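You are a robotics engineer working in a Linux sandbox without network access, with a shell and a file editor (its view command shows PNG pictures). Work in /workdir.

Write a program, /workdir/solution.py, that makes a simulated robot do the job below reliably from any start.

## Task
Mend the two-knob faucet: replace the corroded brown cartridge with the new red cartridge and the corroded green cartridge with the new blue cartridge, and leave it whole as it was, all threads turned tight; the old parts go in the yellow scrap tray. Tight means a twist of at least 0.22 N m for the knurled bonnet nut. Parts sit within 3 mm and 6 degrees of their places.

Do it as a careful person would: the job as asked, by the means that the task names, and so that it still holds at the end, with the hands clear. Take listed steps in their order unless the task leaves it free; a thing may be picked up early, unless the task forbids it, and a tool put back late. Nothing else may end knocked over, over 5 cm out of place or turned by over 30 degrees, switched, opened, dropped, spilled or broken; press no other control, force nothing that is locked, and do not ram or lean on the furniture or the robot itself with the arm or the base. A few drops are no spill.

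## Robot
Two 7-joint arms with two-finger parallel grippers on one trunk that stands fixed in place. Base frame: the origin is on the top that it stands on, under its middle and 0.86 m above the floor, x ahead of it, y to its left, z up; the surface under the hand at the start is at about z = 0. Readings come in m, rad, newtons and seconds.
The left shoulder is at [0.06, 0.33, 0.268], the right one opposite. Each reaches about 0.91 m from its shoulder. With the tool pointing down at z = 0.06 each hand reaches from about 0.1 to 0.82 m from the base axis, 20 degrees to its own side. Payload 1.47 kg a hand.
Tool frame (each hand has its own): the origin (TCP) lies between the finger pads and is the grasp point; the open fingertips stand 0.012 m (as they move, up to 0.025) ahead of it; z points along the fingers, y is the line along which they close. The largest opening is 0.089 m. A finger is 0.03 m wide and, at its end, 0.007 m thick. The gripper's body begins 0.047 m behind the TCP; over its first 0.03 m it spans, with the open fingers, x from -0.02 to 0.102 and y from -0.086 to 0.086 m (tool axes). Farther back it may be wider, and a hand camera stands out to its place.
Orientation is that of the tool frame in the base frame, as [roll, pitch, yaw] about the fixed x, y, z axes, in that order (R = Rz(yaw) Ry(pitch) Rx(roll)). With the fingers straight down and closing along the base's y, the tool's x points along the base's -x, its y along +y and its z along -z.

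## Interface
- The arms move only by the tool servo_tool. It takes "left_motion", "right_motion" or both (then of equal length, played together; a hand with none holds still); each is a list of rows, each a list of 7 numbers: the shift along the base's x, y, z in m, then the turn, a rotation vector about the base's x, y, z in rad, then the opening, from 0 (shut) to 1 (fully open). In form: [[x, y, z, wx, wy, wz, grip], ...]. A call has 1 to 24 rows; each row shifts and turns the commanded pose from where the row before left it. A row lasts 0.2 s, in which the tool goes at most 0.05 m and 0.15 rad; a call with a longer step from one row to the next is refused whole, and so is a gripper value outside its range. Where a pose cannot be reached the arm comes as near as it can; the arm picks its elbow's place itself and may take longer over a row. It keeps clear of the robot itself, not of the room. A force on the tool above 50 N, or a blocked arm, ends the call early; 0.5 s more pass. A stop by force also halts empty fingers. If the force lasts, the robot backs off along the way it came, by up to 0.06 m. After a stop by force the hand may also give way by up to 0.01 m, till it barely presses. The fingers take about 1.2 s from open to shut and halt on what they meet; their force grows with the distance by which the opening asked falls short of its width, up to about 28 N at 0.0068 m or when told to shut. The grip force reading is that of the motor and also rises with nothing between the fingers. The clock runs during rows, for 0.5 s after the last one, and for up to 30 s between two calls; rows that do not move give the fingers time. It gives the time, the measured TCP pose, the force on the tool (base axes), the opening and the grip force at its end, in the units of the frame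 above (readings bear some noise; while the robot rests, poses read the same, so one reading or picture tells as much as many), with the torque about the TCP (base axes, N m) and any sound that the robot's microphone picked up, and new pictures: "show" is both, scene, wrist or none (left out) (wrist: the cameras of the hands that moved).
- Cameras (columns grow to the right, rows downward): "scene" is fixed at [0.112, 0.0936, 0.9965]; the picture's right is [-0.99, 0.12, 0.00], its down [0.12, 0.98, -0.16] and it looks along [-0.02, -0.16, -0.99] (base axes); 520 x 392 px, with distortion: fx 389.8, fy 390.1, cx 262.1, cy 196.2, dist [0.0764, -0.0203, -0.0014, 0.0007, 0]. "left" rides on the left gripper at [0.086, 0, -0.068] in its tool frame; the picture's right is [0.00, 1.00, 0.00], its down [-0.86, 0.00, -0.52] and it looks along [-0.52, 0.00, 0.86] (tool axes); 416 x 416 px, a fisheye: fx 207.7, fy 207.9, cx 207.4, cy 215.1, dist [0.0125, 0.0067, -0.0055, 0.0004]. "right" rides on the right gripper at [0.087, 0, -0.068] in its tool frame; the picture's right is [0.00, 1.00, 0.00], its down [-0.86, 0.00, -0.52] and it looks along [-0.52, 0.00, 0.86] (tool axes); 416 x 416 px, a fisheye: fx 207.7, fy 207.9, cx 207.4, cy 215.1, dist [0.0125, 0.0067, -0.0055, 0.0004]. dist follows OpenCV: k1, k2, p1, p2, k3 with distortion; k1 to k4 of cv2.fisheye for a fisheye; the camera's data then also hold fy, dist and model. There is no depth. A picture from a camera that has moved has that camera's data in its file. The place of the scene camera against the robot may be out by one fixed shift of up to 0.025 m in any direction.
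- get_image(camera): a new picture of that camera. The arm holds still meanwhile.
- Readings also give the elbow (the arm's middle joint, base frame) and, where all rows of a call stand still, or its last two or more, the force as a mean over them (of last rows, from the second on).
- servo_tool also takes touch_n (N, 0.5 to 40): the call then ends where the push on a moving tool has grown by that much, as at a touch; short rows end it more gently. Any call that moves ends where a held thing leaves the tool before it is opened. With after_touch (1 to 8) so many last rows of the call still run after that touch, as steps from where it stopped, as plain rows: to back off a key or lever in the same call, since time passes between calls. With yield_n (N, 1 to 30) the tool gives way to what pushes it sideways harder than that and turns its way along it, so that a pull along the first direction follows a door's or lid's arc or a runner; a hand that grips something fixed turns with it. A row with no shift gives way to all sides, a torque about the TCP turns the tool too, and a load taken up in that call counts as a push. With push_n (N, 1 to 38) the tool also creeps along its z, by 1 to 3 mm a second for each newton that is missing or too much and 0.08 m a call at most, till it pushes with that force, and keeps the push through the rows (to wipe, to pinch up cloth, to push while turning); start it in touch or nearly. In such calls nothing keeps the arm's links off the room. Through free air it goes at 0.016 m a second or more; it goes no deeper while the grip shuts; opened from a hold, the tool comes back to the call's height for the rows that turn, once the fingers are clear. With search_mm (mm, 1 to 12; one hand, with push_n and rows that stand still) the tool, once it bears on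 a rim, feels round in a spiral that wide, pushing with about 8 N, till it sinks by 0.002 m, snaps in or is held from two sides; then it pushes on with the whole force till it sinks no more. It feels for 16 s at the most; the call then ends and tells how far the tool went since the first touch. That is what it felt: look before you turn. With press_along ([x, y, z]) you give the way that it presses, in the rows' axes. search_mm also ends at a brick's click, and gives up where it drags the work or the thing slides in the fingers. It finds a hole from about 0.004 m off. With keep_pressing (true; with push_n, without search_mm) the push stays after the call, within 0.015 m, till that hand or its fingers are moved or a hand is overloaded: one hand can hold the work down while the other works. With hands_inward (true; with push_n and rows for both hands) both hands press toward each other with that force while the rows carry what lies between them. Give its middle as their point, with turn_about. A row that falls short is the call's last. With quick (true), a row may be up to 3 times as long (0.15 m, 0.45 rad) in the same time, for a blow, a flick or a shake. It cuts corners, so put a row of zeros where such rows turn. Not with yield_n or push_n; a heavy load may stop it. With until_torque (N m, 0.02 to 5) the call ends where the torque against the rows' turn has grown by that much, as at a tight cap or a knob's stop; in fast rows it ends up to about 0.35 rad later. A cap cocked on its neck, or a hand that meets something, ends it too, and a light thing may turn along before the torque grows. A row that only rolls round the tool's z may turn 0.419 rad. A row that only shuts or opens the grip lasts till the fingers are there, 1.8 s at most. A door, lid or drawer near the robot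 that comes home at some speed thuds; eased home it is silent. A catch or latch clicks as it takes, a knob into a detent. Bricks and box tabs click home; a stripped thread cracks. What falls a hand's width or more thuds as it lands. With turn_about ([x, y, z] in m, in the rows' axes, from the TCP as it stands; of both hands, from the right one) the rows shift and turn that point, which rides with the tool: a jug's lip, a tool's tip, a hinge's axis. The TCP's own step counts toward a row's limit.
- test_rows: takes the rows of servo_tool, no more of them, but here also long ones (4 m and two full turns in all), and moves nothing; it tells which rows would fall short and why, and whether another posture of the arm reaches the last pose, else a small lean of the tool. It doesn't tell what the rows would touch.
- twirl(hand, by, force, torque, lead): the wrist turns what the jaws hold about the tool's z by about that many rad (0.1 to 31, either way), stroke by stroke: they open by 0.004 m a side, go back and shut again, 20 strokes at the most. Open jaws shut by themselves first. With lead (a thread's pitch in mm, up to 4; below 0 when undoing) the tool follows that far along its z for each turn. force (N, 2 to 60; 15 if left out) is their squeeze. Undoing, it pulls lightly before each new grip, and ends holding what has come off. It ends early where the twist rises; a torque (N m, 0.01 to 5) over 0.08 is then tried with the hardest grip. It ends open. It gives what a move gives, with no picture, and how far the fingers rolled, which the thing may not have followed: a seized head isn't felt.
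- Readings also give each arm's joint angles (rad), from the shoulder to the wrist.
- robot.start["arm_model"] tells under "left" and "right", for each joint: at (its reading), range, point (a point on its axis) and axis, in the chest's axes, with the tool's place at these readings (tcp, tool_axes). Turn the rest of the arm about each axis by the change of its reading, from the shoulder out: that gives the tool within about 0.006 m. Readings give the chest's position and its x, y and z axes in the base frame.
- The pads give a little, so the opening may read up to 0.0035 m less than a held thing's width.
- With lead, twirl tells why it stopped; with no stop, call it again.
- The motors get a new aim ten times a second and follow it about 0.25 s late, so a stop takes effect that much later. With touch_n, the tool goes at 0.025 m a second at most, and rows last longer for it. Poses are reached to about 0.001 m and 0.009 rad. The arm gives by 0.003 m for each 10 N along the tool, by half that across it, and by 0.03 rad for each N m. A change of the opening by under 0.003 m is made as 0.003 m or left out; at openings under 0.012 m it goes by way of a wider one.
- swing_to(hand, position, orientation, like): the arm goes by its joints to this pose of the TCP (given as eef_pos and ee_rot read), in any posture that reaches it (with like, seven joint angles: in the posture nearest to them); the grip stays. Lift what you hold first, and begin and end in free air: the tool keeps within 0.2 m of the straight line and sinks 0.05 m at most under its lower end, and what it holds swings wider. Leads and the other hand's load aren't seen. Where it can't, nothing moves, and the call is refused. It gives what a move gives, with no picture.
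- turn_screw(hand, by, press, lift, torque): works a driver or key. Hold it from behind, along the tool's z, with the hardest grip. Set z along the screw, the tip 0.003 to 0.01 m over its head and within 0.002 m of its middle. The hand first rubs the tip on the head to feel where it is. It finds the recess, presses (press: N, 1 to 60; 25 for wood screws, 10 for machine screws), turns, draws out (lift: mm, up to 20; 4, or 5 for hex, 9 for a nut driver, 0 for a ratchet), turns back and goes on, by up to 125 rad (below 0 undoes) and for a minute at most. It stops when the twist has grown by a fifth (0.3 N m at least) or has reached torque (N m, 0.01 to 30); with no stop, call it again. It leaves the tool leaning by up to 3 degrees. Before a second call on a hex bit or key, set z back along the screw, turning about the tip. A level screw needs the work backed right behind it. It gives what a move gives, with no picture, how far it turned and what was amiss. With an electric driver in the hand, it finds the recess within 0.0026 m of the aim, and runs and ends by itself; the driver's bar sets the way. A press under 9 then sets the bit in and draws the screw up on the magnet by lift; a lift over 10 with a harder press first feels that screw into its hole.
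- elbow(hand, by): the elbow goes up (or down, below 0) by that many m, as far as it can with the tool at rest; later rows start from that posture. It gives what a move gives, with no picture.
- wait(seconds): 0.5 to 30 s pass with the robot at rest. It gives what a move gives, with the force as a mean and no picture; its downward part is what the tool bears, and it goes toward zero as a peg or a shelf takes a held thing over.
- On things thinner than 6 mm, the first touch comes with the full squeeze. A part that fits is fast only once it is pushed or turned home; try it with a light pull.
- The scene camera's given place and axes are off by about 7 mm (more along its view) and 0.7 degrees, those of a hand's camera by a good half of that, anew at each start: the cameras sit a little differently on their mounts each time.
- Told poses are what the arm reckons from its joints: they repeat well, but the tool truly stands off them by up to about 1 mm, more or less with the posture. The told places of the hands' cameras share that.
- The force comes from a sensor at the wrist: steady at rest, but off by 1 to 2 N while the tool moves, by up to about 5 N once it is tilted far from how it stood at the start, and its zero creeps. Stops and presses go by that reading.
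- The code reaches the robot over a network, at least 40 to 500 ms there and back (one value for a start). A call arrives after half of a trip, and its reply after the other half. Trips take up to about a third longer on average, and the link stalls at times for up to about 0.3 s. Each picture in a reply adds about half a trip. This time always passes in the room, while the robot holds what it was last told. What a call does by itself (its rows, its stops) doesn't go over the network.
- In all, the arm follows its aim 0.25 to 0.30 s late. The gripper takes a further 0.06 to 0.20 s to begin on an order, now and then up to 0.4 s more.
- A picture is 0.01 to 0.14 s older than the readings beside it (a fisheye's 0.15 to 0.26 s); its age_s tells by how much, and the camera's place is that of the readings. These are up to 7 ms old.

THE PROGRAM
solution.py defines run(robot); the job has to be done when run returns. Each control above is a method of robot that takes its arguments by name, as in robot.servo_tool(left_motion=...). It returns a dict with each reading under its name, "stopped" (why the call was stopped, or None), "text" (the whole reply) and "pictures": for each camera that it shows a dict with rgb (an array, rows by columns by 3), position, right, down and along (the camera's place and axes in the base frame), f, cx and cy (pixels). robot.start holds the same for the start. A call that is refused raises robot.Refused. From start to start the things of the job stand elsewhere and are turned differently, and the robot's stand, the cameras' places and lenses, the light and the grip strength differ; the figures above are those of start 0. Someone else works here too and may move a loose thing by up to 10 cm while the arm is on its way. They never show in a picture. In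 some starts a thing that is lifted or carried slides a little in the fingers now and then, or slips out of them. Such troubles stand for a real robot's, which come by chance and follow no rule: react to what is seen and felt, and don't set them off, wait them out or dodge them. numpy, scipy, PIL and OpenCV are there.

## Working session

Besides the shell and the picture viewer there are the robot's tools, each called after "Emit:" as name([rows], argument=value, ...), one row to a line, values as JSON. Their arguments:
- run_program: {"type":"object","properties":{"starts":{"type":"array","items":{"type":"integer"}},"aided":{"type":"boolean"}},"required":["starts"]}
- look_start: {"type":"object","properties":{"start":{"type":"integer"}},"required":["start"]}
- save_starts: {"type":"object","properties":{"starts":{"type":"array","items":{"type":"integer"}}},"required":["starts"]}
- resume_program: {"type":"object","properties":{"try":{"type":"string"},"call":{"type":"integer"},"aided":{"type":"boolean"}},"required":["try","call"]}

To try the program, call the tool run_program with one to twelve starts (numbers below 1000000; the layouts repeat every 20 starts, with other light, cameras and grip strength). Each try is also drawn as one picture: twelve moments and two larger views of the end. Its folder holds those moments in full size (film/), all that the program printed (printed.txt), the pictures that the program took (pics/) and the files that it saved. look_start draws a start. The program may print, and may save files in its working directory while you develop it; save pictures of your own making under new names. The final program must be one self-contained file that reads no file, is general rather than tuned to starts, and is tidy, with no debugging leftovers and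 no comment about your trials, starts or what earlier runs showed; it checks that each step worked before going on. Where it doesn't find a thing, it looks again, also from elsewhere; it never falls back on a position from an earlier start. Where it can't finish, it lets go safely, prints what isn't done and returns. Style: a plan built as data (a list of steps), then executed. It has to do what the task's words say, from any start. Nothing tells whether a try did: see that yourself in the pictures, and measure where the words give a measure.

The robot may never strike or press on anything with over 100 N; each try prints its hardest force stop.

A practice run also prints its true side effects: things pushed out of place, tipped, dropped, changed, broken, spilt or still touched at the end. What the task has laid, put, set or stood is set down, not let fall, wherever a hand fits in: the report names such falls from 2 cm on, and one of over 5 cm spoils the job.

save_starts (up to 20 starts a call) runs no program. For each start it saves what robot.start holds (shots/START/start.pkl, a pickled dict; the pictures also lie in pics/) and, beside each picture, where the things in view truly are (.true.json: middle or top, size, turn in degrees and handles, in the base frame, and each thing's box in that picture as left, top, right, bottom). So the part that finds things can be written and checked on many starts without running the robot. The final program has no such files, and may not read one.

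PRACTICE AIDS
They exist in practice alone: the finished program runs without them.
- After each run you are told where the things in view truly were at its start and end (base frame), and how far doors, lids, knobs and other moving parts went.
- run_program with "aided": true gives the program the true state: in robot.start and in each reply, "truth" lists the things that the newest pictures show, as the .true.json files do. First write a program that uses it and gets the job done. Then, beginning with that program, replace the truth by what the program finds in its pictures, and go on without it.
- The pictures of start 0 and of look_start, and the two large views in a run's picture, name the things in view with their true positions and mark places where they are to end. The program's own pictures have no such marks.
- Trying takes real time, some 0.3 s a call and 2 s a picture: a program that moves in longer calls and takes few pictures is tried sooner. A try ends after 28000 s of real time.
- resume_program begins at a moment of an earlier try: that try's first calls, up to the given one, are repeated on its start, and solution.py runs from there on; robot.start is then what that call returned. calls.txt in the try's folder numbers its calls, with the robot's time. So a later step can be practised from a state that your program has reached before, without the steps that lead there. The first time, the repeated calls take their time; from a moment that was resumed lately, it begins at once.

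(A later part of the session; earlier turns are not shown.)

```bash
cd /workdir && wc -l src/* && cat src/1_core*
```

```text
  306 src/1_core.py
  133 src/2_view.py
  136 src/3_things.py
  154 src/4_motion.py
  286 src/5_find.py
  219 src/6_handle.py
  302 src/7_job.py
 1536 total
"""Mend a two-knob faucet: swap both cartridges and put everything back together."""
import heapq
import math
from collections import namedtuple
from contextlib import suppress

import cv2
import numpy as np
from scipy.optimize import least_squares, minimize
from scipy.spatial.transform import Rotation

FULL_GAP = 0.0887
STIFFNESS = 2400        # N for each m that the arm gives across the tool
AHEAD, LEFT, UP = np.eye(3)
DOWN = np.diag([-1.0, 1.0, -1.0])       # fingers down, closing along y, camera towards the robot


class Trouble(Exception):
    """A step did not work."""


class NoWay(Trouble):
    """No hand can get to a pose."""


class Stuck(Trouble):
    """A part does not come off its seat."""


# ---------------------------------------------------------------- geometry

def vec(*values):
    return np.array(values, float)


def unit(v):
    return np.asarray(v, float) / np.linalg.norm(v)


def turn(axis, angle):
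    """The rotation matrix about a unit axis."""
    x, y, z = axis
    k = np.array([[0, -z, y], [z, 0, -x], [-y, x, 0]], float)
    return np.eye(3) + math.sin(angle) * k + (1 - math.cos(angle)) * (k @ k)


def rotvec(matrix):
    return Rotation.from_matrix(matrix).as_rotvec()


def spun(vector):
    return Rotation.from_rotvec(vector).as_matrix()


def angle_between(one, other):
    return math.acos(np.clip((np.trace(one @ other.T) - 1) / 2, -1, 1))


def down(yaw):
    """Fingers straight down, turned by yaw about the vertical."""
    return turn(UP, yaw) @ DOWN


def levelled(rot):
    """The fingers-down axes nearest to these."""
    return down(math.atan2(-rot[0, 1], rot[1, 1]))


def around(count):
    return np.linspace(-math.pi, math.pi, count, endpoint=False)


def at_height(point, z):
    return vec(point[0], point[1], z)


def apart(one, other):
    """The level distance between two points."""
    return math.hypot(one[0] - other[0], one[1] - other[1])


class Pose(namedtuple("Pose", "pos rot")):
    """A place and axes."""

    def __call__(self, points):
        return np.asarray(points, float) @ self.rot.T + self.pos

    def __matmul__(self, other):
        return Pose(self(other.pos), self.rot @ other.rot)

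    def inverse(self):
        return Pose(-self.pos @ self.rot, self.rot.T)

    def raised(self, by):
        return Pose(self.pos + by * UP, self.rot)

    @property
    def tilt(self):
        return math.acos(np.clip(self.rot[2, 2], -1, 1))


def upright(pos, yaw=0.0):
    return Pose(np.array(pos, float), turn(UP, yaw))


def drum(radius, low, high, x=0.0, y=0.0):
    """Points on the rims of an upright cylinder."""
    return np.array([(x + radius * math.cos(a), y + radius * math.sin(a), z) for z in {low, high} for a in around(20)])


def block(*spans, pitch=0.015):
    """A lattice of points that fills a box, given by its spans along x, y and z."""
    steps = [np.linspace(low, high, math.ceil(abs(high - low) / pitch) + 1) for low, high in spans]
    return np.stack(np.meshgrid(*steps), -1).reshape(-1, 3)


# ---------------------------------------------------------------- kinematics

class Chain:
    """Forward and inverse kinematics of one arm."""

    def __init__(self, model, chest):
        self.at = np.array(model["at"])
        self.low, self.high = np.array(model["range"]).T
        self.points = np.array(model["point"]) + chest
        self.axes = np.array([unit(a) for a in model["axis"]])
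        self.tcp = np.array(model["tcp"]) + chest
        self.rot = Rotation.from_matrix(np.array(model["tool_axes"]).T).as_matrix()

    def forward(self, q):
        """The tool's pose, and each joint's point and axis."""
        rot, shift = np.eye(3), np.zeros(3)
        points, axes = np.empty((7, 3)), np.empty((7, 3))
        for i in range(7):
            points[i], axes[i] = rot @ self.points[i] + shift, rot @ self.axes[i]
            step = turn(axes[i], q[i] - self.at[i])
            rot, shift = step @ rot, step @ (shift - points[i]) + points[i]
        return Pose(rot @ self.tcp + shift, rot @ self.rot), points, axes

    def solve(self, pose, q, rounds):
        """Joint angles near q that give this pose, or None."""
        for _ in range(rounds):
            now, points, axes = self.forward(q)
            error = np.concatenate([pose.pos - now.pos, 0.25 * rotvec(pose.rot @ now.rot.T)])
            size = np.linalg.norm(error)
            if size < 1e-3:
                return q
            jac = np.vstack([np.cross(axes, now.pos - points).T, 0.25 * axes.T])
            step = jac.T @ np.linalg.solve(jac @ jac.T + 2e-4 * np.eye(6), error * min(1.0, 0.12 / size))
            q = np.clip(q + step, self.low + 0.04, self.high - 0.04)
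        return None

    def margin(self, q):
        """How far the joints are from their stops."""
        return float(np.min(np.minimum(q - self.low, self.high - q)))

    def posture(self, pose):
        """The plain elbow-up posture for a pose, or None."""
        wrist = pose((0, 0, -0.25)) - self.points[0]
        q = vec(math.atan2(wrist[1], wrist[0]) * self.axes[0][2], -0.3, 0, 2.1, 0, 1.3, 0)
        now, _, axes = self.forward(q)
        twist = Rotation.from_matrix(pose.rot @ now.rot.T).as_quat()
        q[6] = (2 * math.atan2(twist[:3] @ axes[6], twist[3]) + math.pi) % math.tau - math.pi
        return self.solve(pose, np.clip(q, self.low + 0.05, self.high - 0.05), rounds=30)


# ---------------------------------------------------------------- the arms

def tip_reach(gap):
    """How far the fingertips stand ahead of the TCP at this opening."""
    return math.sqrt(0.055 ** 2 - (gap / 2 - 0.009) ** 2) - 0.030


HOUSING = np.vstack([block((-0.02, 0.02), (-0.04, 0.04), (-0.047, -0.047)),
                     block((-0.0375, 0.0375), (-0.05, 0.05), (-0.18, -0.062)),
                     block((-0.055, 0.055), (-0.055, 0.055), (-0.31, -0.18), pitch=0.03),
                     block((0.05, 0.102), (-0.016, 0.016), (-0.1, -0.05))])


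def hand_points(gap):
    """Points that fill the hand at this opening, in the tool's axes."""
    widths = ((0.0, 0.007), (0.015, 0.008), (0.03, 0.014), (0.045, 0.028), (0.06, 0.042))
    fingers = [block((-0.015, 0.015), (side * gap / 2, side * (gap / 2 + width)), [tip_reach(gap) - back] * 2)
               for side in (-1, 1) for back, width in widths]
    return np.vstack([HOUSING, *fingers])


class Arm:
    """One arm: its readings, the pose that it was last told, and its moves."""

    def __init__(self, robot, readings, side):
        self.robot, self.readings, self.side = robot, readings, side
        self.sign = 1 if side == "left" else -1
        self.chain = Chain(readings["arm_model"][side], np.array(readings["chest position"]))
        self.aim, self.asked_gap = self.pose, min(self.gap, FULL_GAP)
        self.camera_error, self.camera_gains = np.zeros(6), np.ones(3)
        self.load = self.load_pose = self.load_gap = None
        self.resting = False

    pos = property(lambda self: np.array(self.readings[self.side + "_eef_pos"]))
    rot = property(lambda self: Rotation.from_euler("xyz", self.readings[self.side + "_ee_rot"]).as_matrix())
    pose = property(lambda self: Pose(self.pos, self.rot))
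    force = property(lambda self: np.array(self.readings[self.side + "_wrist_force"]))
    torque = property(lambda self: np.array(self.readings[self.side + "_ft_torque"]))
    gap = property(lambda self: self.readings[self.side + "_finger_gap"])
    joints = property(lambda self: np.array(self.readings[self.side + "_joint angles"]))

    def call(self, control, **arguments):
        reply = getattr(self.robot, control)(**arguments)
        self.readings.update(reply)
        return reply

    def play(self, rows, **options):
        """Run rows of shifts and turns; keep track of the pose that they ask for; stop where the robot does."""
        self.resting = False
        for first in range(0, len(rows), 24):
            part = [[*map(float, row), self.asked_gap / FULL_GAP] for row in rows[first:first + 24]]
            reply = self.call("servo_tool", **{self.side + "_motion": part}, **options)
            ended = reply["stopped"] or "out of reach" in reply["text"]
            for row in np.array(part):
                self.aim = Pose(self.aim.pos + row[:3], spun(row[3:6]) @ self.aim.rot)
            astray = np.linalg.norm(self.pos - self.aim.pos) > 0.006 and np.linalg.norm(self.force) < 3
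            if ended or astray or "yield_n" in options or "push_n" in options:
                self.aim = self.pose
            if ended:
                break
        return reply

    def steps_to(self, poses):
        """The shifts and turns that lead from the pose last told through these."""
        return [np.concatenate([goal.pos - last.pos, rotvec(goal.rot @ last.rot.T)])
                for last, goal in zip([self.aim, *poses], poses)]

    def path(self, poses, step=0.045, **options):
        """Go in straight lines through these poses."""
        rows = []
        for leg in self.steps_to(poses):
            count = max(1, math.ceil(np.linalg.norm(leg[:3]) / step), math.ceil(np.linalg.norm(leg[3:]) / 0.145))
            rows += [leg / count] * count
        return self.play(rows, **options)

    def move(self, pose, **options):
        return self.path([pose], **options)

    def rise(self, by, **options):
        return self.move(self.aim.raised(by), **options)

    def trim(self):
        """Make up for what the tool stands off the pose that it was told."""
        aim = self.aim
        for _ in range(2):
            off = np.concatenate([aim.pos - self.pos, rotvec(aim.rot @ self.rot.T)])
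            if np.linalg.norm(off[:3]) > 0.0005 or np.linalg.norm(off[3:]) > 0.008:
                self.play([0.8 * off])
        self.aim = aim

    def roll(self, angle, rise=0.0, **options):
        """Turn about the vertical with the fingers pointing down."""
        count = max(1, math.ceil(abs(angle) / 0.4))
        return self.play([vec(0, 0, rise, 0, 0, angle) / count] * count, **options)

    def wind_back(self, way):
        """Roll the wrist to where a stroke in this direction has the most room."""
        self.roll(-2.7 * way - self.sign * self.joints[6])

    def stay(self, rows, **options):
        return self.play(np.zeros((rows, 6)), **options)

    def jaws(self, gap, **options):
        self.asked_gap = gap
        return self.stay(1, **options)

    def prepare_jaws(self, gap):
        """Narrow the opening at once, or widen it during the next move."""
        self.asked_gap = gap
        if gap < self.gap - 0.003:
            self.stay(1)

    def slide(self, by, most):
        """Go up or down till there or till the force reaches a limit, and ease off; give what the robot told.

        The arm turns a load along the tool into one across it, which would cock a part in its bore,
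        so it goes in short steps and gives way to the sides at each.
        """
        goal, told = self.pos[2] + by, ""
        for _ in range(40):
            if abs(self.force[2]) > most or (goal - self.pos[2]) * by <= 0:
                break
            told += self.play([vec(*self.force[:2] / STIFFNESS, math.copysign(0.0025, by), 0, 0, 0)])["text"]
        if np.linalg.norm(self.force) > 3:
            self.move(self.pose, step=0.004)
        return told

    def can_pass(self, poses):
        """Ask the robot whether these poses are in reach, one after the other."""
        rows = [[*map(float, leg), self.asked_gap / FULL_GAP] for leg in self.steps_to(poses)]
        try:
            return "fall short" not in self.robot.test_rows(**{self.side + "_motion": rows})["text"]
        except self.robot.Refused:
            return False

    def view(self):
        """A picture from the hand's camera, once the hand is still."""
        self.call("wait", seconds=0.5)
        picture = self.call("get_image", camera=self.side)["pictures"][self.side]
        return View(picture, self.rot, self.camera_error, self.camera_gains)
```

```bash
cd /workdir && cat src/2_view* src/3_things*
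```

```text
# ---------------------------------------------------------------- pictures

def ramp(value, middle, width):
    return np.clip((value - middle) / width, -1, 1)


# From -1 (not at all) to 1 (fully), given red, green and blue as shares of the brightest of them,
# and the pixel's brightness as a share of that of its surroundings.
COLOURS = {
    "red": lambda r, g, b, lit: ramp(r - g - abs(g - b), 0.3, 0.2),
    "blue": lambda r, g, b, lit: ramp(b - np.maximum(r, g), 0.17, 0.2),
    "white": lambda r, g, b, lit: ramp(np.minimum(np.minimum(r, g), b), 0.62, 0.15).clip(-0.4),
    "stem": lambda r, g, b, lit: np.minimum(ramp(b, 0.3, -0.1), ramp(g, 0.4, 0.1)).clip(-0.4),
    "brass": lambda r, g, b, lit: np.maximum(ramp(b + 0.6 * (1 - r), 0.23, -0.07), ramp(g - b, 0.42, 0.08)),
    "yellow": lambda r, g, b, lit: np.minimum(ramp(g - b, 0.44, 0.1), ramp(g - r, -0.35, 0.06)),
    "green": lambda r, g, b, lit: np.minimum(ramp(g - r, 0.03, 0.12), ramp(g - b, 0.14, 0.08)).clip(-0.5),
    "brown": lambda r, g, b, lit: np.minimum(ramp(r - g, 0.29, 0.06), ramp(lit, 0.68, -0.15)).clip(-0.5),
    "metal": lambda r, g, b, lit: ramp(np.ptp([r, g, b], axis=0), 0.315, -0.09),
    "dark": lambda r, g, b, lit: ramp(lit, 0.55, -0.25),
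}

# A convex piece of a thing: it shows its colour (weight above 0), only hides what is behind it (0),
# or is a border in which the colour must not go on (below 0). A ground lies behind all the other pieces.
Mark = namedtuple("Mark", "points colour weight ground", defaults=[False])


class View:
    """A picture from a hand's fisheye camera, whose mounting error is given in the tool's axes."""

    def __init__(self, picture, tool, error=np.zeros(6), gains=np.ones(3)):
        self.picture, self.tool, self.gains = picture, tool, gains
        self.focal, self.middle = vec(picture["f"], picture["fy"]), vec(picture["cx"], picture["cy"])
        self.bend = [*picture["dist"][::-1], 1]
        self.origin = np.array(picture["position"]) + tool @ error[:3]
        self.axes = np.array([picture["right"], picture["down"], picture["along"]]) @ spun(tool @ error[3:]).T
        self.size = np.array(picture["rgb"].shape[1::-1])
        self.maps = {}

    def project(self, points):
        """The pixels of points."""
        local = (points - self.origin) @ self.axes.T
        off = np.hypot(local[..., 0], local[..., 1]) + 1e-9
        angle = np.minimum(np.arctan2(off, local[..., 2]), 1.5)
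        return local[..., :2] * (angle * np.polyval(self.bend, angle ** 2) / off)[..., None] * self.focal + self.middle

    def on_level(self, pixel, z):
        """The point at this height, or the points at these heights, that a pixel shows."""
        plane = (pixel - self.middle) / self.focal
        off = angle = np.linalg.norm(plane) + 1e-9
        for _ in range(5):
            angle = off / np.polyval(self.bend, angle ** 2)
        ray = vec(*(plane / off * math.sin(angle)), math.cos(angle)) @ self.axes
        return self.origin + np.multiply.outer(z - self.origin[2], ray / min(ray[2], -0.05))

    def shows(self, points):
        """Whether points lie in the clear part of the picture, ahead of the fingers."""
        pixels = self.project(points)
        return (np.linalg.norm(pixels - self.middle, axis=-1) < 195) & (pixels[..., 1] < self.middle[1] + 80)

    def sample(self, image, points):
        """The values of an image of this view where it shows the points."""
        pixels = np.clip(np.round(self.project(points)).astype(int), 0, self.size - 1)
        return image[pixels[..., 1], pixels[..., 0]]

    def shade(self, colour):
        """How much each pixel has of a colour."""
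        if colour not in self.maps:
            rgb = (self.picture["rgb"] * self.gains).astype(np.float32)
            bright = rgb.max(2)
            lit = bright / (cv2.morphologyEx(bright, cv2.MORPH_CLOSE, np.ones((35, 35), np.uint8)) + 10)
            trust = 1 if colour == "dark" else np.clip((bright - 22) / 25, 0, 1)
            self.maps[colour] = trust * COLOURS[colour](*np.moveaxis(rgb, 2, 0) / (bright + 10), lit)
        return self.maps[colour]

    def has(self, colour, point, reach):
        """Whether a colour shows within this reach of a point."""
        return self.sample(self.shade(colour), point + reach * block(*[(-0.015, 0.015)] * 3) / 0.015).max() > 0.2

    def blobs(self, colour):
        """The middles and areas of the patches of a colour."""
        _, _, stats, middles = cv2.connectedComponentsWithStats((self.shade(colour) > 0.2).astype(np.uint8))
        return [(middle, area) for middle, area in zip(middles[1:], stats[1:, cv2.CC_STAT_AREA]) if area >= 6]

    def match(self, marks, pose):
        """Paint the marks at a pose, near ones first; give the pixels that bear them out, and all their pixels."""
        free = np.ones(self.size[::-1], np.float32)
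        score = area = 0.0
        eye = pose.inverse()(self.origin)
        for mark in sorted(marks, key=lambda m: (m.weight < 0, m.ground, np.linalg.norm(m.points.mean(0) - eye))):
            hull = cv2.convexHull(self.project(pose(mark.points)).astype(np.float32))[:, 0]
            left, top = np.maximum(hull.min(0), 0).astype(int)
            right, bottom = np.minimum(hull.max(0) + 2, self.size).astype(int)
            if len(hull) < 3 or right <= left or bottom <= top:
                continue
            edges = np.roll(hull, -1, 0) - hull
            edges /= np.hypot(*edges.T)[:, None] + 1e-9
            across = edges[:, 1:] * (hull[:, :1] - np.arange(left, right, dtype=np.float32))
            along = edges[:, :1] * (np.arange(top, bottom, dtype=np.float32) - hull[:, 1:])
            window = np.s_[top:bottom, left:right]
            painted = np.clip((across[:, None] + along[:, :, None]).min(0) + 0.5, 0, 1) * free[window]
            free[window] -= painted
            if mark.weight:
                shade = self.shade(mark.colour)[window]
                score += mark.weight * float((painted * (shade if mark.weight > 0 else np.maximum(shade, 0))).sum())
                area += max(mark.weight, 0) * float(painted.sum())
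        return score, area

    def quality(self, marks, pose):
        """How well the picture bears out the marks at a pose, from -1 to 1."""
        score, area = self.match(marks, pose)
        return score / (area + 4)


def score(views, marks, pose):
    return sum(view.match(marks, pose)[0] for view in views)


def fit(views, marks, pose, shifts=(AHEAD, LEFT), turns=()):
    """The pose near this one, shifted along and turned about the given axes, that the views bear out best."""
    pivot = pose(np.vstack([mark.points for mark in marks]).mean(0))
    shifts, turns = np.reshape(shifts, (-1, 3)), np.reshape(turns, (-1, 3))

    def moved(x):
        spin = spun(0.06 * x[len(shifts):] @ turns)
        return Pose(pivot + spin @ (pose.pos - pivot) + 0.002 * x[:len(shifts)] @ shifts, spin @ pose.rot)

    count = len(shifts) + len(turns)
    best = minimize(lambda x: -score(views, marks, moved(x)), np.zeros(count), method="Nelder-Mead",
                    options={"initial_simplex": np.vstack([np.zeros(count), np.eye(count)]),
                             "xatol": 0.03, "fatol": 0.1, "maxfev": 60 * count})
    return moved(best.x)


# ---------------------------------------------------------------- the things and their measures

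VALVE = 0.051           # from the faucet's middle to each valve; the red side is +y, the spout points to -x
BOARD_TOP = 0.012
TRAY_FLOOR = 0.004
BOARD_TINT = 1.418, 0.553       # the board's red and blue against its green, in white light
SIDES = {"red": 1, "blue": -1}

# solids and marks are given from the foot; seat: the foot's height when fitted; grip: the TCP's place;
# width: what the jaws read when they hold it; opening: how far they open for it.
Kind = namedtuple("Kind", "name solids marks seat grip width opening")


def disc(radius, z, x=0.0, y=0.0):
    return drum(radius, z, z, x, y)


def knob(colour):
    body = drum(0.0205, 0, 0.032)
    marks = [Mark(disc(0.009, 0.032), colour, 1), Mark(body, colour, -0.5)]
    return Kind("knob", [body], marks, 0.09, vec(0, 0, 0.028), 0.0405, 0.056)


def cartridge(colour, corroded):
    collar, body, stem = drum(0.0068, 0.027, 0.041), drum(0.0103, 0, 0.027), drum(0.0038, 0.041, 0.06)
    if corroded:
        marks = [Mark(np.vstack([collar, drum(0.0103, 0.012, 0.027)]), colour, 1), Mark(body, "dark", 0.3),
                 Mark(stem, "dark", 0.5), Mark(drum(0.018, -0.005, 0.05), "dark", -0.5)]
    else:
        marks = [Mark(collar, colour, 1), Mark(body, "white", 0.15), Mark(stem, "stem", 0.4),
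                 Mark(drum(0.016, 0.015, 0.05), colour, -0.5)]
    return Kind("cartridge", [collar, body, stem], marks, 0.0515, vec(0, 0, 0.0555), 0.0148, 0.031)


def nut():
    body = drum(0.018, 0, 0.0162)
    marks = [Mark(body, "brass", 1), Mark(disc(0.008, 0.0162), "brass", 0), Mark(drum(0.024, 0, 0.0162), "brass", -1)]
    return Kind("nut", [body], marks, 0.0655, vec(0, 0, 0.027), 0.0365, 0.052)


def plate(margin):
    return np.vstack([disc(0.0275 + margin, 0.045, 0, side * VALVE) for side in (1, -1)])


def spout(margin):
    bends = (-0.005, 0.077), (-0.027, 0.093), (-0.058, 0.093), (-0.081, 0.075)
    joints = [drum(0.0098 + margin, z - 0.005, z + 0.005, x) for x, z in bends]
    return [np.vstack(pair) for pair in zip(joints, joints[1:])]


def cover():
    solids = [block((-0.0275, 0.0275), (-0.078, 0.078), (0, 0.045)),
              block((-0.096, 0.012), (-0.011, 0.011), (0.055, 0.104))]
    marks = [Mark(plate(0), "metal", 0.2, ground=True), Mark(drum(0.014, 0.045, 0.06), "metal", 0),
             *(Mark(disc(0.0085, 0.045, 0, side * VALVE), "dark", 1) for side in (1, -1)),
             *(Mark(piece, "metal", 0.3) for piece in spout(0)),
             *(Mark(piece, "metal", -0.2) for piece in (plate(0.012), *spout(0.012)[1:]))]
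    return Kind("cover", solids, marks, 0.044, vec(-0.012, 0, 0.091), 0.0207, 0.045)


# The cover as it rests when it has tipped onto its spout; points on its bare metal, and points just beside that.
TIPPED = Pose(vec(-0.007, 0, 0.018), turn(LEFT, -0.72))
ON_COVER = np.vstack([plate(-0.007)[::2], block((-0.08, -0.03), (0, 0), (0.09, 0.09), pitch=0.005)])
BY_COVER = np.array([(x, side * y, z) for side in (1, -1) for x, y, z in (
    (0.038, 0.02, 0.045), (0.038, 0.055, 0.045), (0.02, 0.085, 0.045), (-0.02, 0.085, 0.045), (-0.038, 0.055, 0.045),
    (-0.04, 0.022, 0.09), (-0.06, 0.022, 0.09), (-0.08, 0.022, 0.08))])


def tray():
    box = block((-0.0425, 0.0425), (-0.055, 0.055), (0, 0.022))
    marks = [Mark(box, "yellow", 1), Mark(block((-0.06, 0.06), (-0.072, 0.072), (0, 0)), "yellow", -1)]
    return Kind("tray", [box], marks, None, None, None, None)


# The faucet's body on its pedestal, and the board that carries it and the spares' holder.
BOARD = block((-0.14, 0.06), (-0.27, 0.27), (BOARD_TOP, BOARD_TOP))
FIXTURE = [BOARD, block((-0.036, 0.036), (-0.087, 0.087), (0.045, 0.045)),
           block((-0.006, 0.006), (-VALVE, VALVE), (0.06, 0.06)), disc(0.008, 0.072),
           disc(0.016, 0.076, 0, VALVE), disc(0.016, 0.076, 0, -VALVE),
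           block((-0.132, -0.09), (-0.256, -0.152), (0.027, 0.027))]
PLATE_DOTS = [[Mark(disc(0.0045, 0.044, -0.0228, side * VALVE), colour, 1)] for colour, side in SIDES.items()]

# Room that is left to the neighbouring things: low and tall ones behind the board, the wall's shelf, those at each end.
KEEP_OUT = [block((0.1, 0.5), (-0.9, 0.9), (0.045, 0.045)), block((0.145, 0.5), (-0.9, 0.9), (0.19, 0.19)),
            block((0.235, 0.5), (-0.9, 0.9), (1, 1)), block((-0.14, 0.5), (0.29, 0.9), (0.09, 0.09)),
            block((-0.14, 0.5), (-0.9, -0.445), (0.19, 0.19))]
UNSEEN = [block((0, 0.9), (-0.9, 0.9), (0.2, 0.2)), block((0.49, 0.9), (-0.9, 0.9), (1, 1))]
TRUNK = [disc(0.051, 0.085), block((-0.1, 0.05), (-0.032, 0.032), (1, 1)),
         *(disc(radius, z, 0.06, y) for radius, z in ((0.064, 0.015), (0.05, 1)) for y in (0.33, -0.33))]


class Part:
    """A thing of the job; its place is "seat", "bench", "hand", or None when it has to be looked for."""

    def __init__(self, name, kind, side=0, place=None):
        self.name, self.kind, self.side, self.place = name, kind, side, place
        self.pose = None
        self.views_without = []     # views of the bench from before the part was put on it
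        self.balked = None          # the hand that last found no way on with it
        self.points = np.vstack(kind.solids)

    lies = property(lambda self: self.pose.tilt > 0.15)
    width = property(lambda self: 0.0205 if self.lies else self.kind.width)


class Relief:
    """The heights of what stands on the table, on a grid."""
    CELL, CORNER, SIZE = 0.0025, vec(-0.3, -0.9), np.array([480, 720])

    def __init__(self, solids):
        self.grids = {0: np.zeros(self.SIZE[::-1], np.float32)}
        for points in sorted(solids, key=lambda points: points[:, 2].max()):
            cv2.fillConvexPoly(self.grids[0], cv2.convexHull(self.cells(points)), float(points[:, 2].max()))

    def cells(self, points):
        return np.clip(np.round((points[..., :2] - self.CORNER) / self.CELL), 0, self.SIZE - 1).astype(np.int32)

    def under(self, points, margin=0.0):
        """The greatest height within a margin of each point."""
        cells = round(margin / self.CELL)
        if cells not in self.grids:
            kernel = cv2.getStructuringElement(cv2.MORPH_ELLIPSE, (2 * cells + 1,) * 2)
            self.grids[cells] = cv2.dilate(self.grids[0], kernel)
        index = self.cells(points)
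        return self.grids[cells][index[..., 1], index[..., 0]]

    def hides(self, point, eye):
        """Whether something stands in the line of sight."""
        line = point + np.outer(np.arange(0.012, 0.2, 0.004), unit(eye - point))
        return bool(np.any(line[:, 2] < self.under(line)))

    def room(self, points, margin):
        """How far the points stay above what lies within a margin of them."""
        return float((points[:, 2] - self.under(points, margin)).min())
```

```bash
cd /workdir && cat src/4_motion* src/5_find*
```

```text
# ---------------------------------------------------------------- moving among the things

Option = namedtuple("Option", "arm pose cost", defaults=[0.0])


class Bench:
    """Knows where the things are, and moves the hands so that they keep clear of them."""

    def __init__(self, robot):
        self.robot, self.readings = robot, dict(robot.start)
        self.arms = [Arm(robot, self.readings, side) for side in ("right", "left")]
        self.faucet, self.keep_out = None, []
        parts = [Part("cover", cover(), 0, "seat"), Part("tray", tray())]
        for (colour, side), old in zip(SIDES.items(), ("brown", "green")):
            parts += [Part(f"{colour} knob", knob(colour), side, "seat"), Part(f"{colour} nut", nut(), side, "seat"),
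                      Part(f"{old} cartridge", cartridge(old, True), side, "seat"),
                      Part(f"{colour} cartridge", cartridge(colour, False), side)]
        self.parts = {part.name: part for part in parts}

    def seat(self, part):
        """The pose of a part when it is fitted."""
        return self.faucet @ upright((0, part.side * VALVE, part.kind.seat))

    def set_faucet(self, pose):
        """Note where the faucet stands; what is fitted to it goes along."""
        self.faucet = pose
        for part in self.parts.values():
            if part.place == "seat":
                part.pose = self.seat(part)

    def set_room(self, pose):
        """Note where the faucet stands at first, and with it the room that is left to its neighbours."""
        self.set_faucet(pose)
        self.keep_out = list(map(pose, KEEP_OUT))

    def solids(self, but=()):
        """The shapes of the faucet and of the parts whose places are known."""
        return [*map(self.faucet, FIXTURE), *(part.pose(solid) for part in self.parts.values() for solid in part.kind.solids
                                              if part.place in ("seat", "bench") and part not in but)]

    def relief(self, but=()):
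        return Relief(TRUNK + (self.keep_out + self.solids(but) if self.faucet else UNSEEN))

    def other(self, arm):
        return self.arms[arm is self.arms[0]]

    def strain(self, arm, pose, hand, relief):
        """How awkward a pose is; infinite where the hand would touch something or the arm cannot take it."""
        points = pose(hand)
        if relief.room(points, 0.0025) < 0.001:
            return math.inf
        posture = arm.chain.posture(pose)
        if posture is None or arm.chain.margin(posture) < 0.1:
            return math.inf
        cramped = sum(relief.room(points, margin) < 0.001 for margin in (0.005, 0.01, 0.015))
        stretched = max(0.0, apart(pose.pos, arm.chain.points[0]) - 0.45)
        crossed = max(0.0, 0.24 - apart(pose((0, 0, -0.25)), self.other(arm).chain.points[0]))
        return 4 * max(0.0, 0.5 - arm.chain.margin(posture)) + 0.5 * cramped + 10 * stretched + 50 * crossed

    def route(self, arm, corners, goal, roll, relief):
        """Poses that lead by way of the corners to the goal, just high enough to pass over everything."""
        body = hand_points(max(arm.gap, arm.asked_gap))
        if arm.load:
            body = np.vstack([body, arm.load_pose(arm.load.points)])
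        start, spin = arm.aim, rotvec(goal.rot @ turn(UP, -roll) @ arm.aim.rot.T)
        sweep = np.linalg.norm(spin + roll * start.rot[:, 2])
        stops = [(start.pos, 0), *zip(corners, (0, 1)), (goal.pos, 1)]
        samples = [(start.pos, 0)]
        for (here, begun), (there, ended) in zip(stops, stops[1:]):
            count = 3 * max(1, math.ceil(apart(here, there) / 0.04), math.ceil((ended - begun) * sweep / 0.135))
            samples += [(here + (there - here) * k / count, begun + (ended - begun) * k / count)
                        for k in range(1, count + 1)]
        poses = [Pose(pos, spun(share * spin) @ start.rot @ turn(UP, share * roll)) for pos, share in samples]
        ends = [min(apart(pose.pos, end.pos) + 0.1 * angle_between(pose.rot, end.rot) for end in (start, goal))
                for pose in poses]
        need = np.array([pose.pos[2] + max(0.0, 0.012 - relief.room(pose(body), min(0.0125, 0.002 + 0.2 * way)))
                         for pose, way in zip(poses, ends)])
        if need.max() > 0.6:
            return None
        need = np.array([need[max(0, k - 2):k + 3].max() for k in range(0, len(poses), 3)])
        need = np.minimum(np.maximum.accumulate(need), np.maximum.accumulate(need[::-1])[::-1])
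        return [Pose(at_height(pose.pos, z), pose.rot) for pose, z in zip(poses[::3], need)] + [goal]

    def travel(self, arm, goal, then=()):
        """Go to a pose from which the poses in then are in reach; False, without a move, where there is no way."""
        posture = arm.chain.posture(goal)
        if posture is None:
            return False
        self.raise_elbow(arm)
        relief, roll = self.relief(), -arm.sign * (posture[6] - arm.joints[6])
        out = [vec(max(pos[0], 0.26), *pos[1:]) for pos in (arm.aim.pos, goal.pos)]
        for corners in ([], out, [out[0], out[0]], [out[1], out[1]]):
            poses = self.route(arm, corners, goal, roll, relief)
            if poses and arm.can_pass([*poses[:-1][::max(2, math.ceil(len(poses) / 18))], goal, *then]):
                self.expect_arrival(arm, arm.path(poses), goal)
                return True
        return False

    def expect_arrival(self, arm, reply, goal):
        self.check_load(arm)
        if np.linalg.norm(arm.pos - goal.pos) > 0.01 or angle_between(arm.rot, goal.rot) > 0.06:
            raise Trouble(f"the {arm.side} hand did not get through: {reply['stopped'] or 'out of reach'}")

    def check_load(self, arm):
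        """Make sure that the hand still holds its part."""
        part = arm.load
        if part and arm.gap < arm.load_gap - 0.004:
            part.pose, part.place, arm.load = arm.pose @ arm.load_pose, None, None
            if apart(part.pose.pos, self.seat(part).pos) < 0.006:
                part.pose, part.place = self.seat(part), "seat"
            raise Trouble(f"the {part.name} slipped out of the fingers")

    def raise_elbow(self, arm):
        """Bring a sunken elbow back up."""
        posture = arm.chain.posture(arm.pose)
        if posture is not None:
            sunk = arm.chain.forward(posture)[1][3, 2] - arm.readings[arm.side + "_elbow"][2]
            if sunk > 0.06:
                with suppress(self.robot.Refused):
                    arm.call("elbow", hand=arm.side, by=float(sunk))

    def reach(self, options, hover=0.0, gap=None, but=()):
        """Bring a hand over the least awkward of these poses, the other hand out of its way; give that option."""
        relief, hand = self.relief(but), hand_points(options[0].arm.gap if gap is None else gap)
        queue = [(option.cost + 0.15 * angle_between(option.pose.rot, option.arm.aim.rot) + 0.6 * option.arm.resting,
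                  index, False) for index, option in enumerate(options)]
        heapq.heapify(queue)
        while queue and queue[0][0] < math.inf:
            cost, index, weighed = heapq.heappop(queue)
            option = options[index]
            if not weighed:
                heapq.heappush(queue, (cost + self.strain(option.arm, option.pose, hand, relief), index, True))
                continue
            self.rest(self.other(option.arm))
            if gap is not None and not option.arm.load:
                option.arm.prepare_jaws(gap)
            if self.travel(option.arm, option.pose.raised(hover), [option.pose]):
                return option
        raise NoWay("no hand finds a way there")

    def rest(self, arm):
        """Take a hand out to its side."""
        arm.resting = arm.resting or any(self.travel(arm, Pose(vec(0.26, arm.sign * 0.57, 0.3), down(arm.sign * yaw)))
                                         for yaw in (1.4, 2.2, -2.6))

    def look(self, pos, yaw=0.0, arms=None):
        """A view from a hand at about this place, turned by about this yaw."""
        busy = [arm for arm in self.arms if arm.load]
        shifts = ((0, 0, 0), (0, 0, 0.06), (0.08, 0, 0.06), (-0.08, 0, 0.12))
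        options = [Option(arm, Pose(pos + shift, down(yaw + off)), abs(off) + 12 * np.linalg.norm(shift))
                   for arm in busy or arms or self.arms for shift in shifts for off in around(8)]
        return self.reach(options).arm.view()


# ---------------------------------------------------------------- finding the things

def pair_poses(view, left, right):
    """The poses on the table that put two marks, which differ only in y, on blobs of their colours."""
    (x, y, z), spacing = left.points.mean(0), left.points[:, 1].mean() - right.points[:, 1].mean()
    return [upright(at_height(a, 0), math.atan2(b[0] - a[0], a[1] - b[1])) @ upright((-x, -y, 0))
            for a in (view.on_level(pixel, z) for pixel, _ in view.blobs(left.colour))
            for b in (view.on_level(pixel, z) for pixel, _ in view.blobs(right.colour))
            if abs(apart(a, b) - spacing) < 0.008]


def metal_at(views, points):
    """How much bare metal the views show at each group of points."""
    return np.mean([view.sample(view.shade("metal"), points) * view.shows(points) for view in views], axis=(0, -1))


def best_views(views, marks, pose, count):
    """The views that bear out the marks at a pose best."""
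    return sorted(views, key=lambda view: -view.match(marks, pose)[0])[:count]


def support(views, marks, pose):
    """How well the three best views bear out the marks at a pose."""
    return sum(sorted([0, 0, 0] + [view.quality(marks, pose) for view in views])[-3:]) / 3


def lean(tilt, heading):
    """The axes of a round part whose top leans towards a heading."""
    return turn(UP, heading) @ turn(LEFT, tilt)


class Finder(Bench):
    """Finds the things in the pictures of the hands' cameras."""

    def landmarks(self):
        """Groups of marks that show where the faucet stands, as it is put together now, in its own axes."""
        if self.parts["cover"].place != "seat":
            return PLATE_DOTS
        groups = []
        for colour, side in SIDES.items():
            if self.parts[f"{colour} knob"].place == "seat":
                groups.append([Mark(disc(0.009, 0.122, 0, side * VALVE), colour, 1)])
            elif self.parts[f"{colour} cartridge"].place == "seat":
                groups.append([Mark(drum(0.0068, 0.089, 0.0925, 0, side * VALVE), colour, 1),
                               Mark(drum(0.0038, 0.0925, 0.1115, 0, side * VALVE), colour, 0)])
        return groups

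    def sightings(self, view):
        """The landmarks that a view shows near their expected places: where each belongs, and where it is seen."""
        found = []
        for marks in self.landmarks():
            pose = fit([view], marks, self.faucet)
            if view.quality(marks, pose) > 0.35:
                found.append((marks[0].points.mean(0), pose(marks[0].points.mean(0))))
        return found

    def faucet_in(self, views):
        """The faucet's pose where two of these views agree on it, or None."""
        if len(self.landmarks()) < 2:
            return None
        left, right = (marks[0] for marks in self.landmarks())
        found = [(view, fit([view], [left, right], pose, turns=[UP]))
                 for view in views for pose in pair_poses(view, left, right)]
        agreed = [(min(one.quality([left, right], pose), two.quality([left, right], twin)), pose)
                  for one, pose in found for two, twin in found if apart(one.origin, two.origin) > 0.1
                  and apart(pose.pos, twin.pos) < 0.025 and angle_between(pose.rot, twin.rot) < 0.15]
        quality, pose = max(agreed, key=lambda item: item[0], default=(0, None))
        return pose if quality > 0.25 else None

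    def calibrate(self, arm, views):
        """Work out how a hand's camera sits and how it tints, and where the faucet is; give the corrected views."""
        seen = [(view, belongs, view.project(point)) for view in views for belongs, point in self.sightings(view)]
        if len(seen) < 8:
            raise Trouble("the knobs' caps are not seen well enough")

        def faucet(x):
            return self.faucet @ upright((x[6], x[7], 0), x[8])

        def misses(x):
            pixels = [View(view.picture, view.tool, x[:6]).project(faucet(x)(belongs)) - pixel
                      for view, belongs, pixel in seen]
            return np.concatenate([*pixels, 0.3 * x[:3] / 0.003, 0.3 * x[3:6] / 0.005])

        x = least_squares(misses, np.zeros(9), loss="soft_l1", f_scale=0.5, x_scale=0.003).x
        self.set_room(faucet(x))
        wood = self.faucet(block((-0.07, -0.045), (-0.24, 0.14), (BOARD_TOP, BOARD_TOP)))
        r, g, b = np.vstack([view.sample(view.picture["rgb"], wood) for view in views]).T + 1.0
        arm.camera_error, arm.camera_gains = x[:6], vec(BOARD_TINT[0] / np.median(r / g), 1, BOARD_TINT[1] / np.median(b / g))
        return [View(view.picture, view.tool, arm.camera_error, arm.camera_gains) for view in views]

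    def sight_faucet(self):
        """Measure anew where the faucet stands, as the board may have shifted."""
        for height in (0.19, 0.24, 0.3, 0.19):
            views = [self.look(self.faucet((0.02, side * 0.06, height))) for side in (1, -1)]
            seen = [sighting for view in views for sighting in self.sightings(view)]
            if len(seen) >= 2:
                belongs, found = (np.array(points) for points in zip(*seen))
                found = self.faucet.inverse()(found)
                spread = belongs[:, 1] - belongs[:, 1].mean()
                change = upright((0, 0, 0), -(spread @ found[:, 0]) / (spread @ spread + 1e-4))
                return self.set_faucet(self.faucet @ upright(at_height((found - change(belongs)).mean(0), 0)) @ change)
            self.set_faucet(self.faucet_in(views) or self.faucet)
        raise Trouble("the faucet is not seen")

    def levels_at(self, point):
        """The heights of the surfaces on which something at about this place may rest."""
        heights = Relief(list(map(self.faucet, FIXTURE))).under(point + disc(0.015, 0))
        levels = {round(float(z), 3) for z in heights} | ({BOARD_TOP} if heights.any() else set())
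        return levels | ({self.parts["tray"].pose.pos[2] + TRAY_FLOOR} if self.in_tray(point) else set())

    def in_tray(self, point):
        tray = self.parts["tray"]
        return tray.place and np.all(np.abs(tray.pose.inverse()(point)[:2]) < tray.points.max(0)[:2])

    def clues(self, part, views):
        """Points at which several views show a blob of the part's main colour and about its size."""
        key = part.kind.marks[0]
        size = np.ptp(key.points, axis=0).max()
        taken = [other.pose(mark.points.mean(0)) for other in self.parts.values() for mark in other.kind.marks
                 if other is not part and other.place and mark.colour == key.colour and mark.weight == 1]
        blocking = Relief(self.solids(but=[part, self.parts["tray"]]))
        heights, clues = np.arange(0.004, 0.13, 0.004), []
        for view in views:
            for pixel, area in view.blobs(key.colour):
                line = view.on_level(pixel, heights)
                share = area / (size * view.focal[0] / np.linalg.norm(line[4] - view.origin)) ** 2
                if 0.1 < share < 2.0:
                    votes = sum(np.maximum(other.sample(other.shade(key.colour), line), 0) for other in views)
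                    point = line[votes >= 0.85 * votes.max()].mean(0)
                    x, y, _ = self.faucet.inverse()(point)
                    if (x < 0.15 and abs(y) < 0.57 and not blocking.hides(point, view.origin)
                            and all(np.linalg.norm(point - spot) > 0.012 for spot in taken)):
                        clues.append(point)
        found = []
        while clues and len(found) < 6:
            near = np.linalg.norm(np.array(clues)[:, None] - np.array(clues), axis=2) < 0.6 * size
            group = near[near.sum(1).argmax()]
            if group.sum() < 2:
                break
            found.append(np.median(np.array(clues)[group], axis=0))
            clues = [clue for clue, used in zip(clues, group) if not used]
        return found

    def stances(self, part, views, point, level):
        """The ways in which a part may rest on a level, with its main mark in the line of sight of a point."""
        marks, middle = part.kind.marks, part.kind.marks[0].points.mean(0)
        pixel = views[0].project(point)
        if part.kind.name == "tray":
            rough = [upright(at_height(point, level), yaw / 2) for yaw in around(6)]
            pose = max(rough, key=lambda pose: score(views, marks, pose))
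            yield fit(views, marks, fit(views, marks, pose, 4 * np.eye(3)[:2], [3 * UP]), turns=[UP])
            return
        for tilt in (0, 0.9, math.pi / 2) if part.kind.name == "cartridge" else (0,):
            rots = [lean(tilt, heading) for heading in around(12)] if tilt else [np.eye(3)]
            rough = [Pose(views[0].on_level(pixel, level - ((part.points - middle) @ rot[2]).min()) - rot @ middle, rot)
                     for rot in rots]
            pose = max(rough, key=lambda pose: score(views, marks, pose))
            if tilt == 0.9:
                pose = fit(views, marks, pose, np.eye(3), [UP, pose.rot[:, 1]])
                pose = pose.raised(level - pose(part.points)[:, 2].min())
            if abs(pose.tilt - tilt) < 0.5:
                yield fit(views, marks, pose, turns=[UP] if tilt else [])

    def cover_stances(self, marks, views):
        """Poses of the cover, upright or tipped, at which the views show most of its outline."""
        grid = self.faucet(block((-0.3, 0.15), (-0.57, 0.45), (0.006, 0.006), pitch=0.009))
        grid = grid[metal_at(views, grid[:, None] + disc(0.022, 0.045)) > 0]
        for stance in (upright((0, 0, 0)), TIPPED) if len(grid) else ():
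            turned = [upright((0, 0, 0), yaw) @ stance for yaw in around(24)]
            fits = np.array([metal_at(views, grid[:, None] + pose(ON_COVER))
                             - metal_at(views, grid[:, None] + pose(BY_COVER)) for pose in turned])
            for _ in range(3):
                which, where = np.unravel_index(fits.argmax(), fits.shape)
                fits[:, np.linalg.norm(grid - grid[where], axis=1) < 0.04] = -9
                pose = upright(grid[where]) @ turned[which]
                near = best_views(views, marks, pose, 4)
                pose = fit(near, marks, pose, 2 * np.eye(3), [UP])
                if stance is TIPPED:
                    pose = fit(near, marks, pose, np.eye(3), [UP, pose.rot[:, 1]])
                else:
                    level = min(self.levels_at(pose.pos), key=lambda level: abs(level - pose.pos[2]))
                    pose = fit(near, marks, Pose(at_height(pose.pos, level), pose.rot), turns=[UP])
                if abs(pose.tilt - stance.tilt) < 0.25:
                    yield pose

    def poses_for(self, part, views):
        """Poses of a part that the views suggest."""
        marks = part.kind.marks
        if part.kind.name == "cover":
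            return list(self.cover_stances(marks, views))
        poses, blocking = [], Relief(self.solids(but=[part, self.parts["tray"]]))
        for point in self.clues(part, views):
            near = [view for view in views if view.shows(point) and view.has(marks[0].colour, point, 0.008)
                    and not blocking.hides(point, view.origin)]
            near = sorted(near, key=lambda view: np.linalg.norm(view.origin - point))[:5]
            if len(near) >= 2:
                stances = [pose for level in self.levels_at(point) for pose in self.stances(part, near, point, level)]
                poses.append(max(stances, key=lambda pose: score(near, marks, pose)))
        return poses

    def rating(self, part, views, pose):
        """How well the views bear out a pose; less so if it is far from the last one, or if they always did."""
        far = max(0.0, apart(pose.pos, part.pose.pos) - 0.12) if part.pose else 0.0
        return support(views, part.kind.marks, pose) - support(part.views_without, part.kind.marks, pose) - 0.5 * far

    def ranked(self, part, views):
        """The poses of a part that the views bear out, best first."""
        rated = [(self.rating(part, views, pose), pose) for pose in self.poses_for(part, views)]
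        return [pose for rating, pose in sorted(rated, key=lambda item: -item[0]) if rating > 0.2]

    def views_from(self, places, arms=None):
        """Views from those of these places and yaws that a hand can reach."""
        views = []
        for pos, yaw in places:
            with suppress(Trouble):
                views.append(self.look(pos, yaw, arms))
        return views

    def sweep(self, side, yaw=0.0):
        """Places and yaws from which one half of the bench is seen."""
        return [(self.faucet((x, side * y, 0.27)), side * yaw)
                for x, y in ((0.09, 0.32), (-0.06, 0.32), (-0.06, 0.11), (0.09, 0.11))]

    def guesses(self, part):
        """Where a part may be: where it was last, then wherever sweeps over the bench suggest."""
        if part.pose:
            yield part.pose
        for yaw in (0.0, 1.6):
            yield from self.ranked(part, self.views_from(self.sweep(1, yaw) + self.sweep(-1, yaw)[::-1]))[:3]

    def locate(self, part):
        """Look for a loose part, and measure its pose from close by."""
        part.place = None
        for guess in self.guesses(part):
            for _ in range(3):
                middle = guess(part.kind.marks[0].points.mean(0))
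                over = vec(max(middle[0], 0.19), middle[1], 0.17 + 0.07 * (part.kind.name in ("cover", "tray")))
                poses = self.ranked(part, self.views_from([(over, yaw) for yaw in (-1.6, 0, 1.6)]))
                if not poses:
                    break
                guess, moved = poses[0], apart(poses[0].pos, guess.pos)
                if moved < 0.04:
                    part.pose, part.place = guess, "bench"
                    return
        raise Trouble(f"the {part.name} is not found")

    def confirm(self, arm, part):
        """Check in a fresh view that a part is where it is thought to be, and refine its pose."""
        view, marks = arm.view(), part.kind.marks
        turns = [UP] if part.kind.name in ("cover", "tray") or part.lies else []
        pose = fit([view], marks, part.pose, turns=turns)
        if view.quality(marks, pose) < 0.15 or apart(pose.pos, part.pose.pos) > 0.012:
            return False
        part.pose = pose
        return True

    def find_faucet(self):
        """Find the faucet, from the first pictures or else from more views; give each hand's views."""
        views = {arm: [View(self.robot.start["pictures"][arm.side], arm.rot)] for arm in self.arms}
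        for arm in self.arms:
            arm.move(Pose(vec(min(arm.pos[0], 0.3), arm.pos[1], max(arm.pos[2], 0.3)), arm.rot))
        right = self.arms[0]
        for x, y in ((0.33, -0.06), (0.33, 0.1), (0.26, -0.2), (0.26, 0), (0.26, 0.2), (0.38, 0), (0.33, -0.3), (0.33, 0.3)):
            pose = self.faucet_in(sum(views.values(), []))
            if pose:
                self.set_room(pose)
                return views
            views[right] += self.views_from([(vec(x, y, 0.33), 0.0)], [right])
        raise Trouble("the faucet is not found")

    def survey(self):
        """Find the faucet, get to know both cameras, and find the tray and the new cartridges."""
        own, views = self.find_faucet(), []
        for arm in self.arms[::-1]:
            near = [(self.faucet((0, -arm.sign * y * VALVE, z)), -arm.sign * quarters * math.pi / 2)
                    for y, z, quarters in ((0, 0.3, 1), (-1, 0.19, 1), (0, 0.3, -1), (1, 0.19, -1), (1, 0.19, 0),
                                           (-1, 0.19, 0), (0, 0.3, 0))]
            views += self.calibrate(arm, own[arm] + self.views_from(self.sweep(arm.sign) + near, [arm]))
        for part in self.parts.values():
            if part.place == "seat":
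                part.views_without = views
            elif part.place is None:
                part.pose = next(iter(self.ranked(part, views)), None)
                self.locate(part)
```

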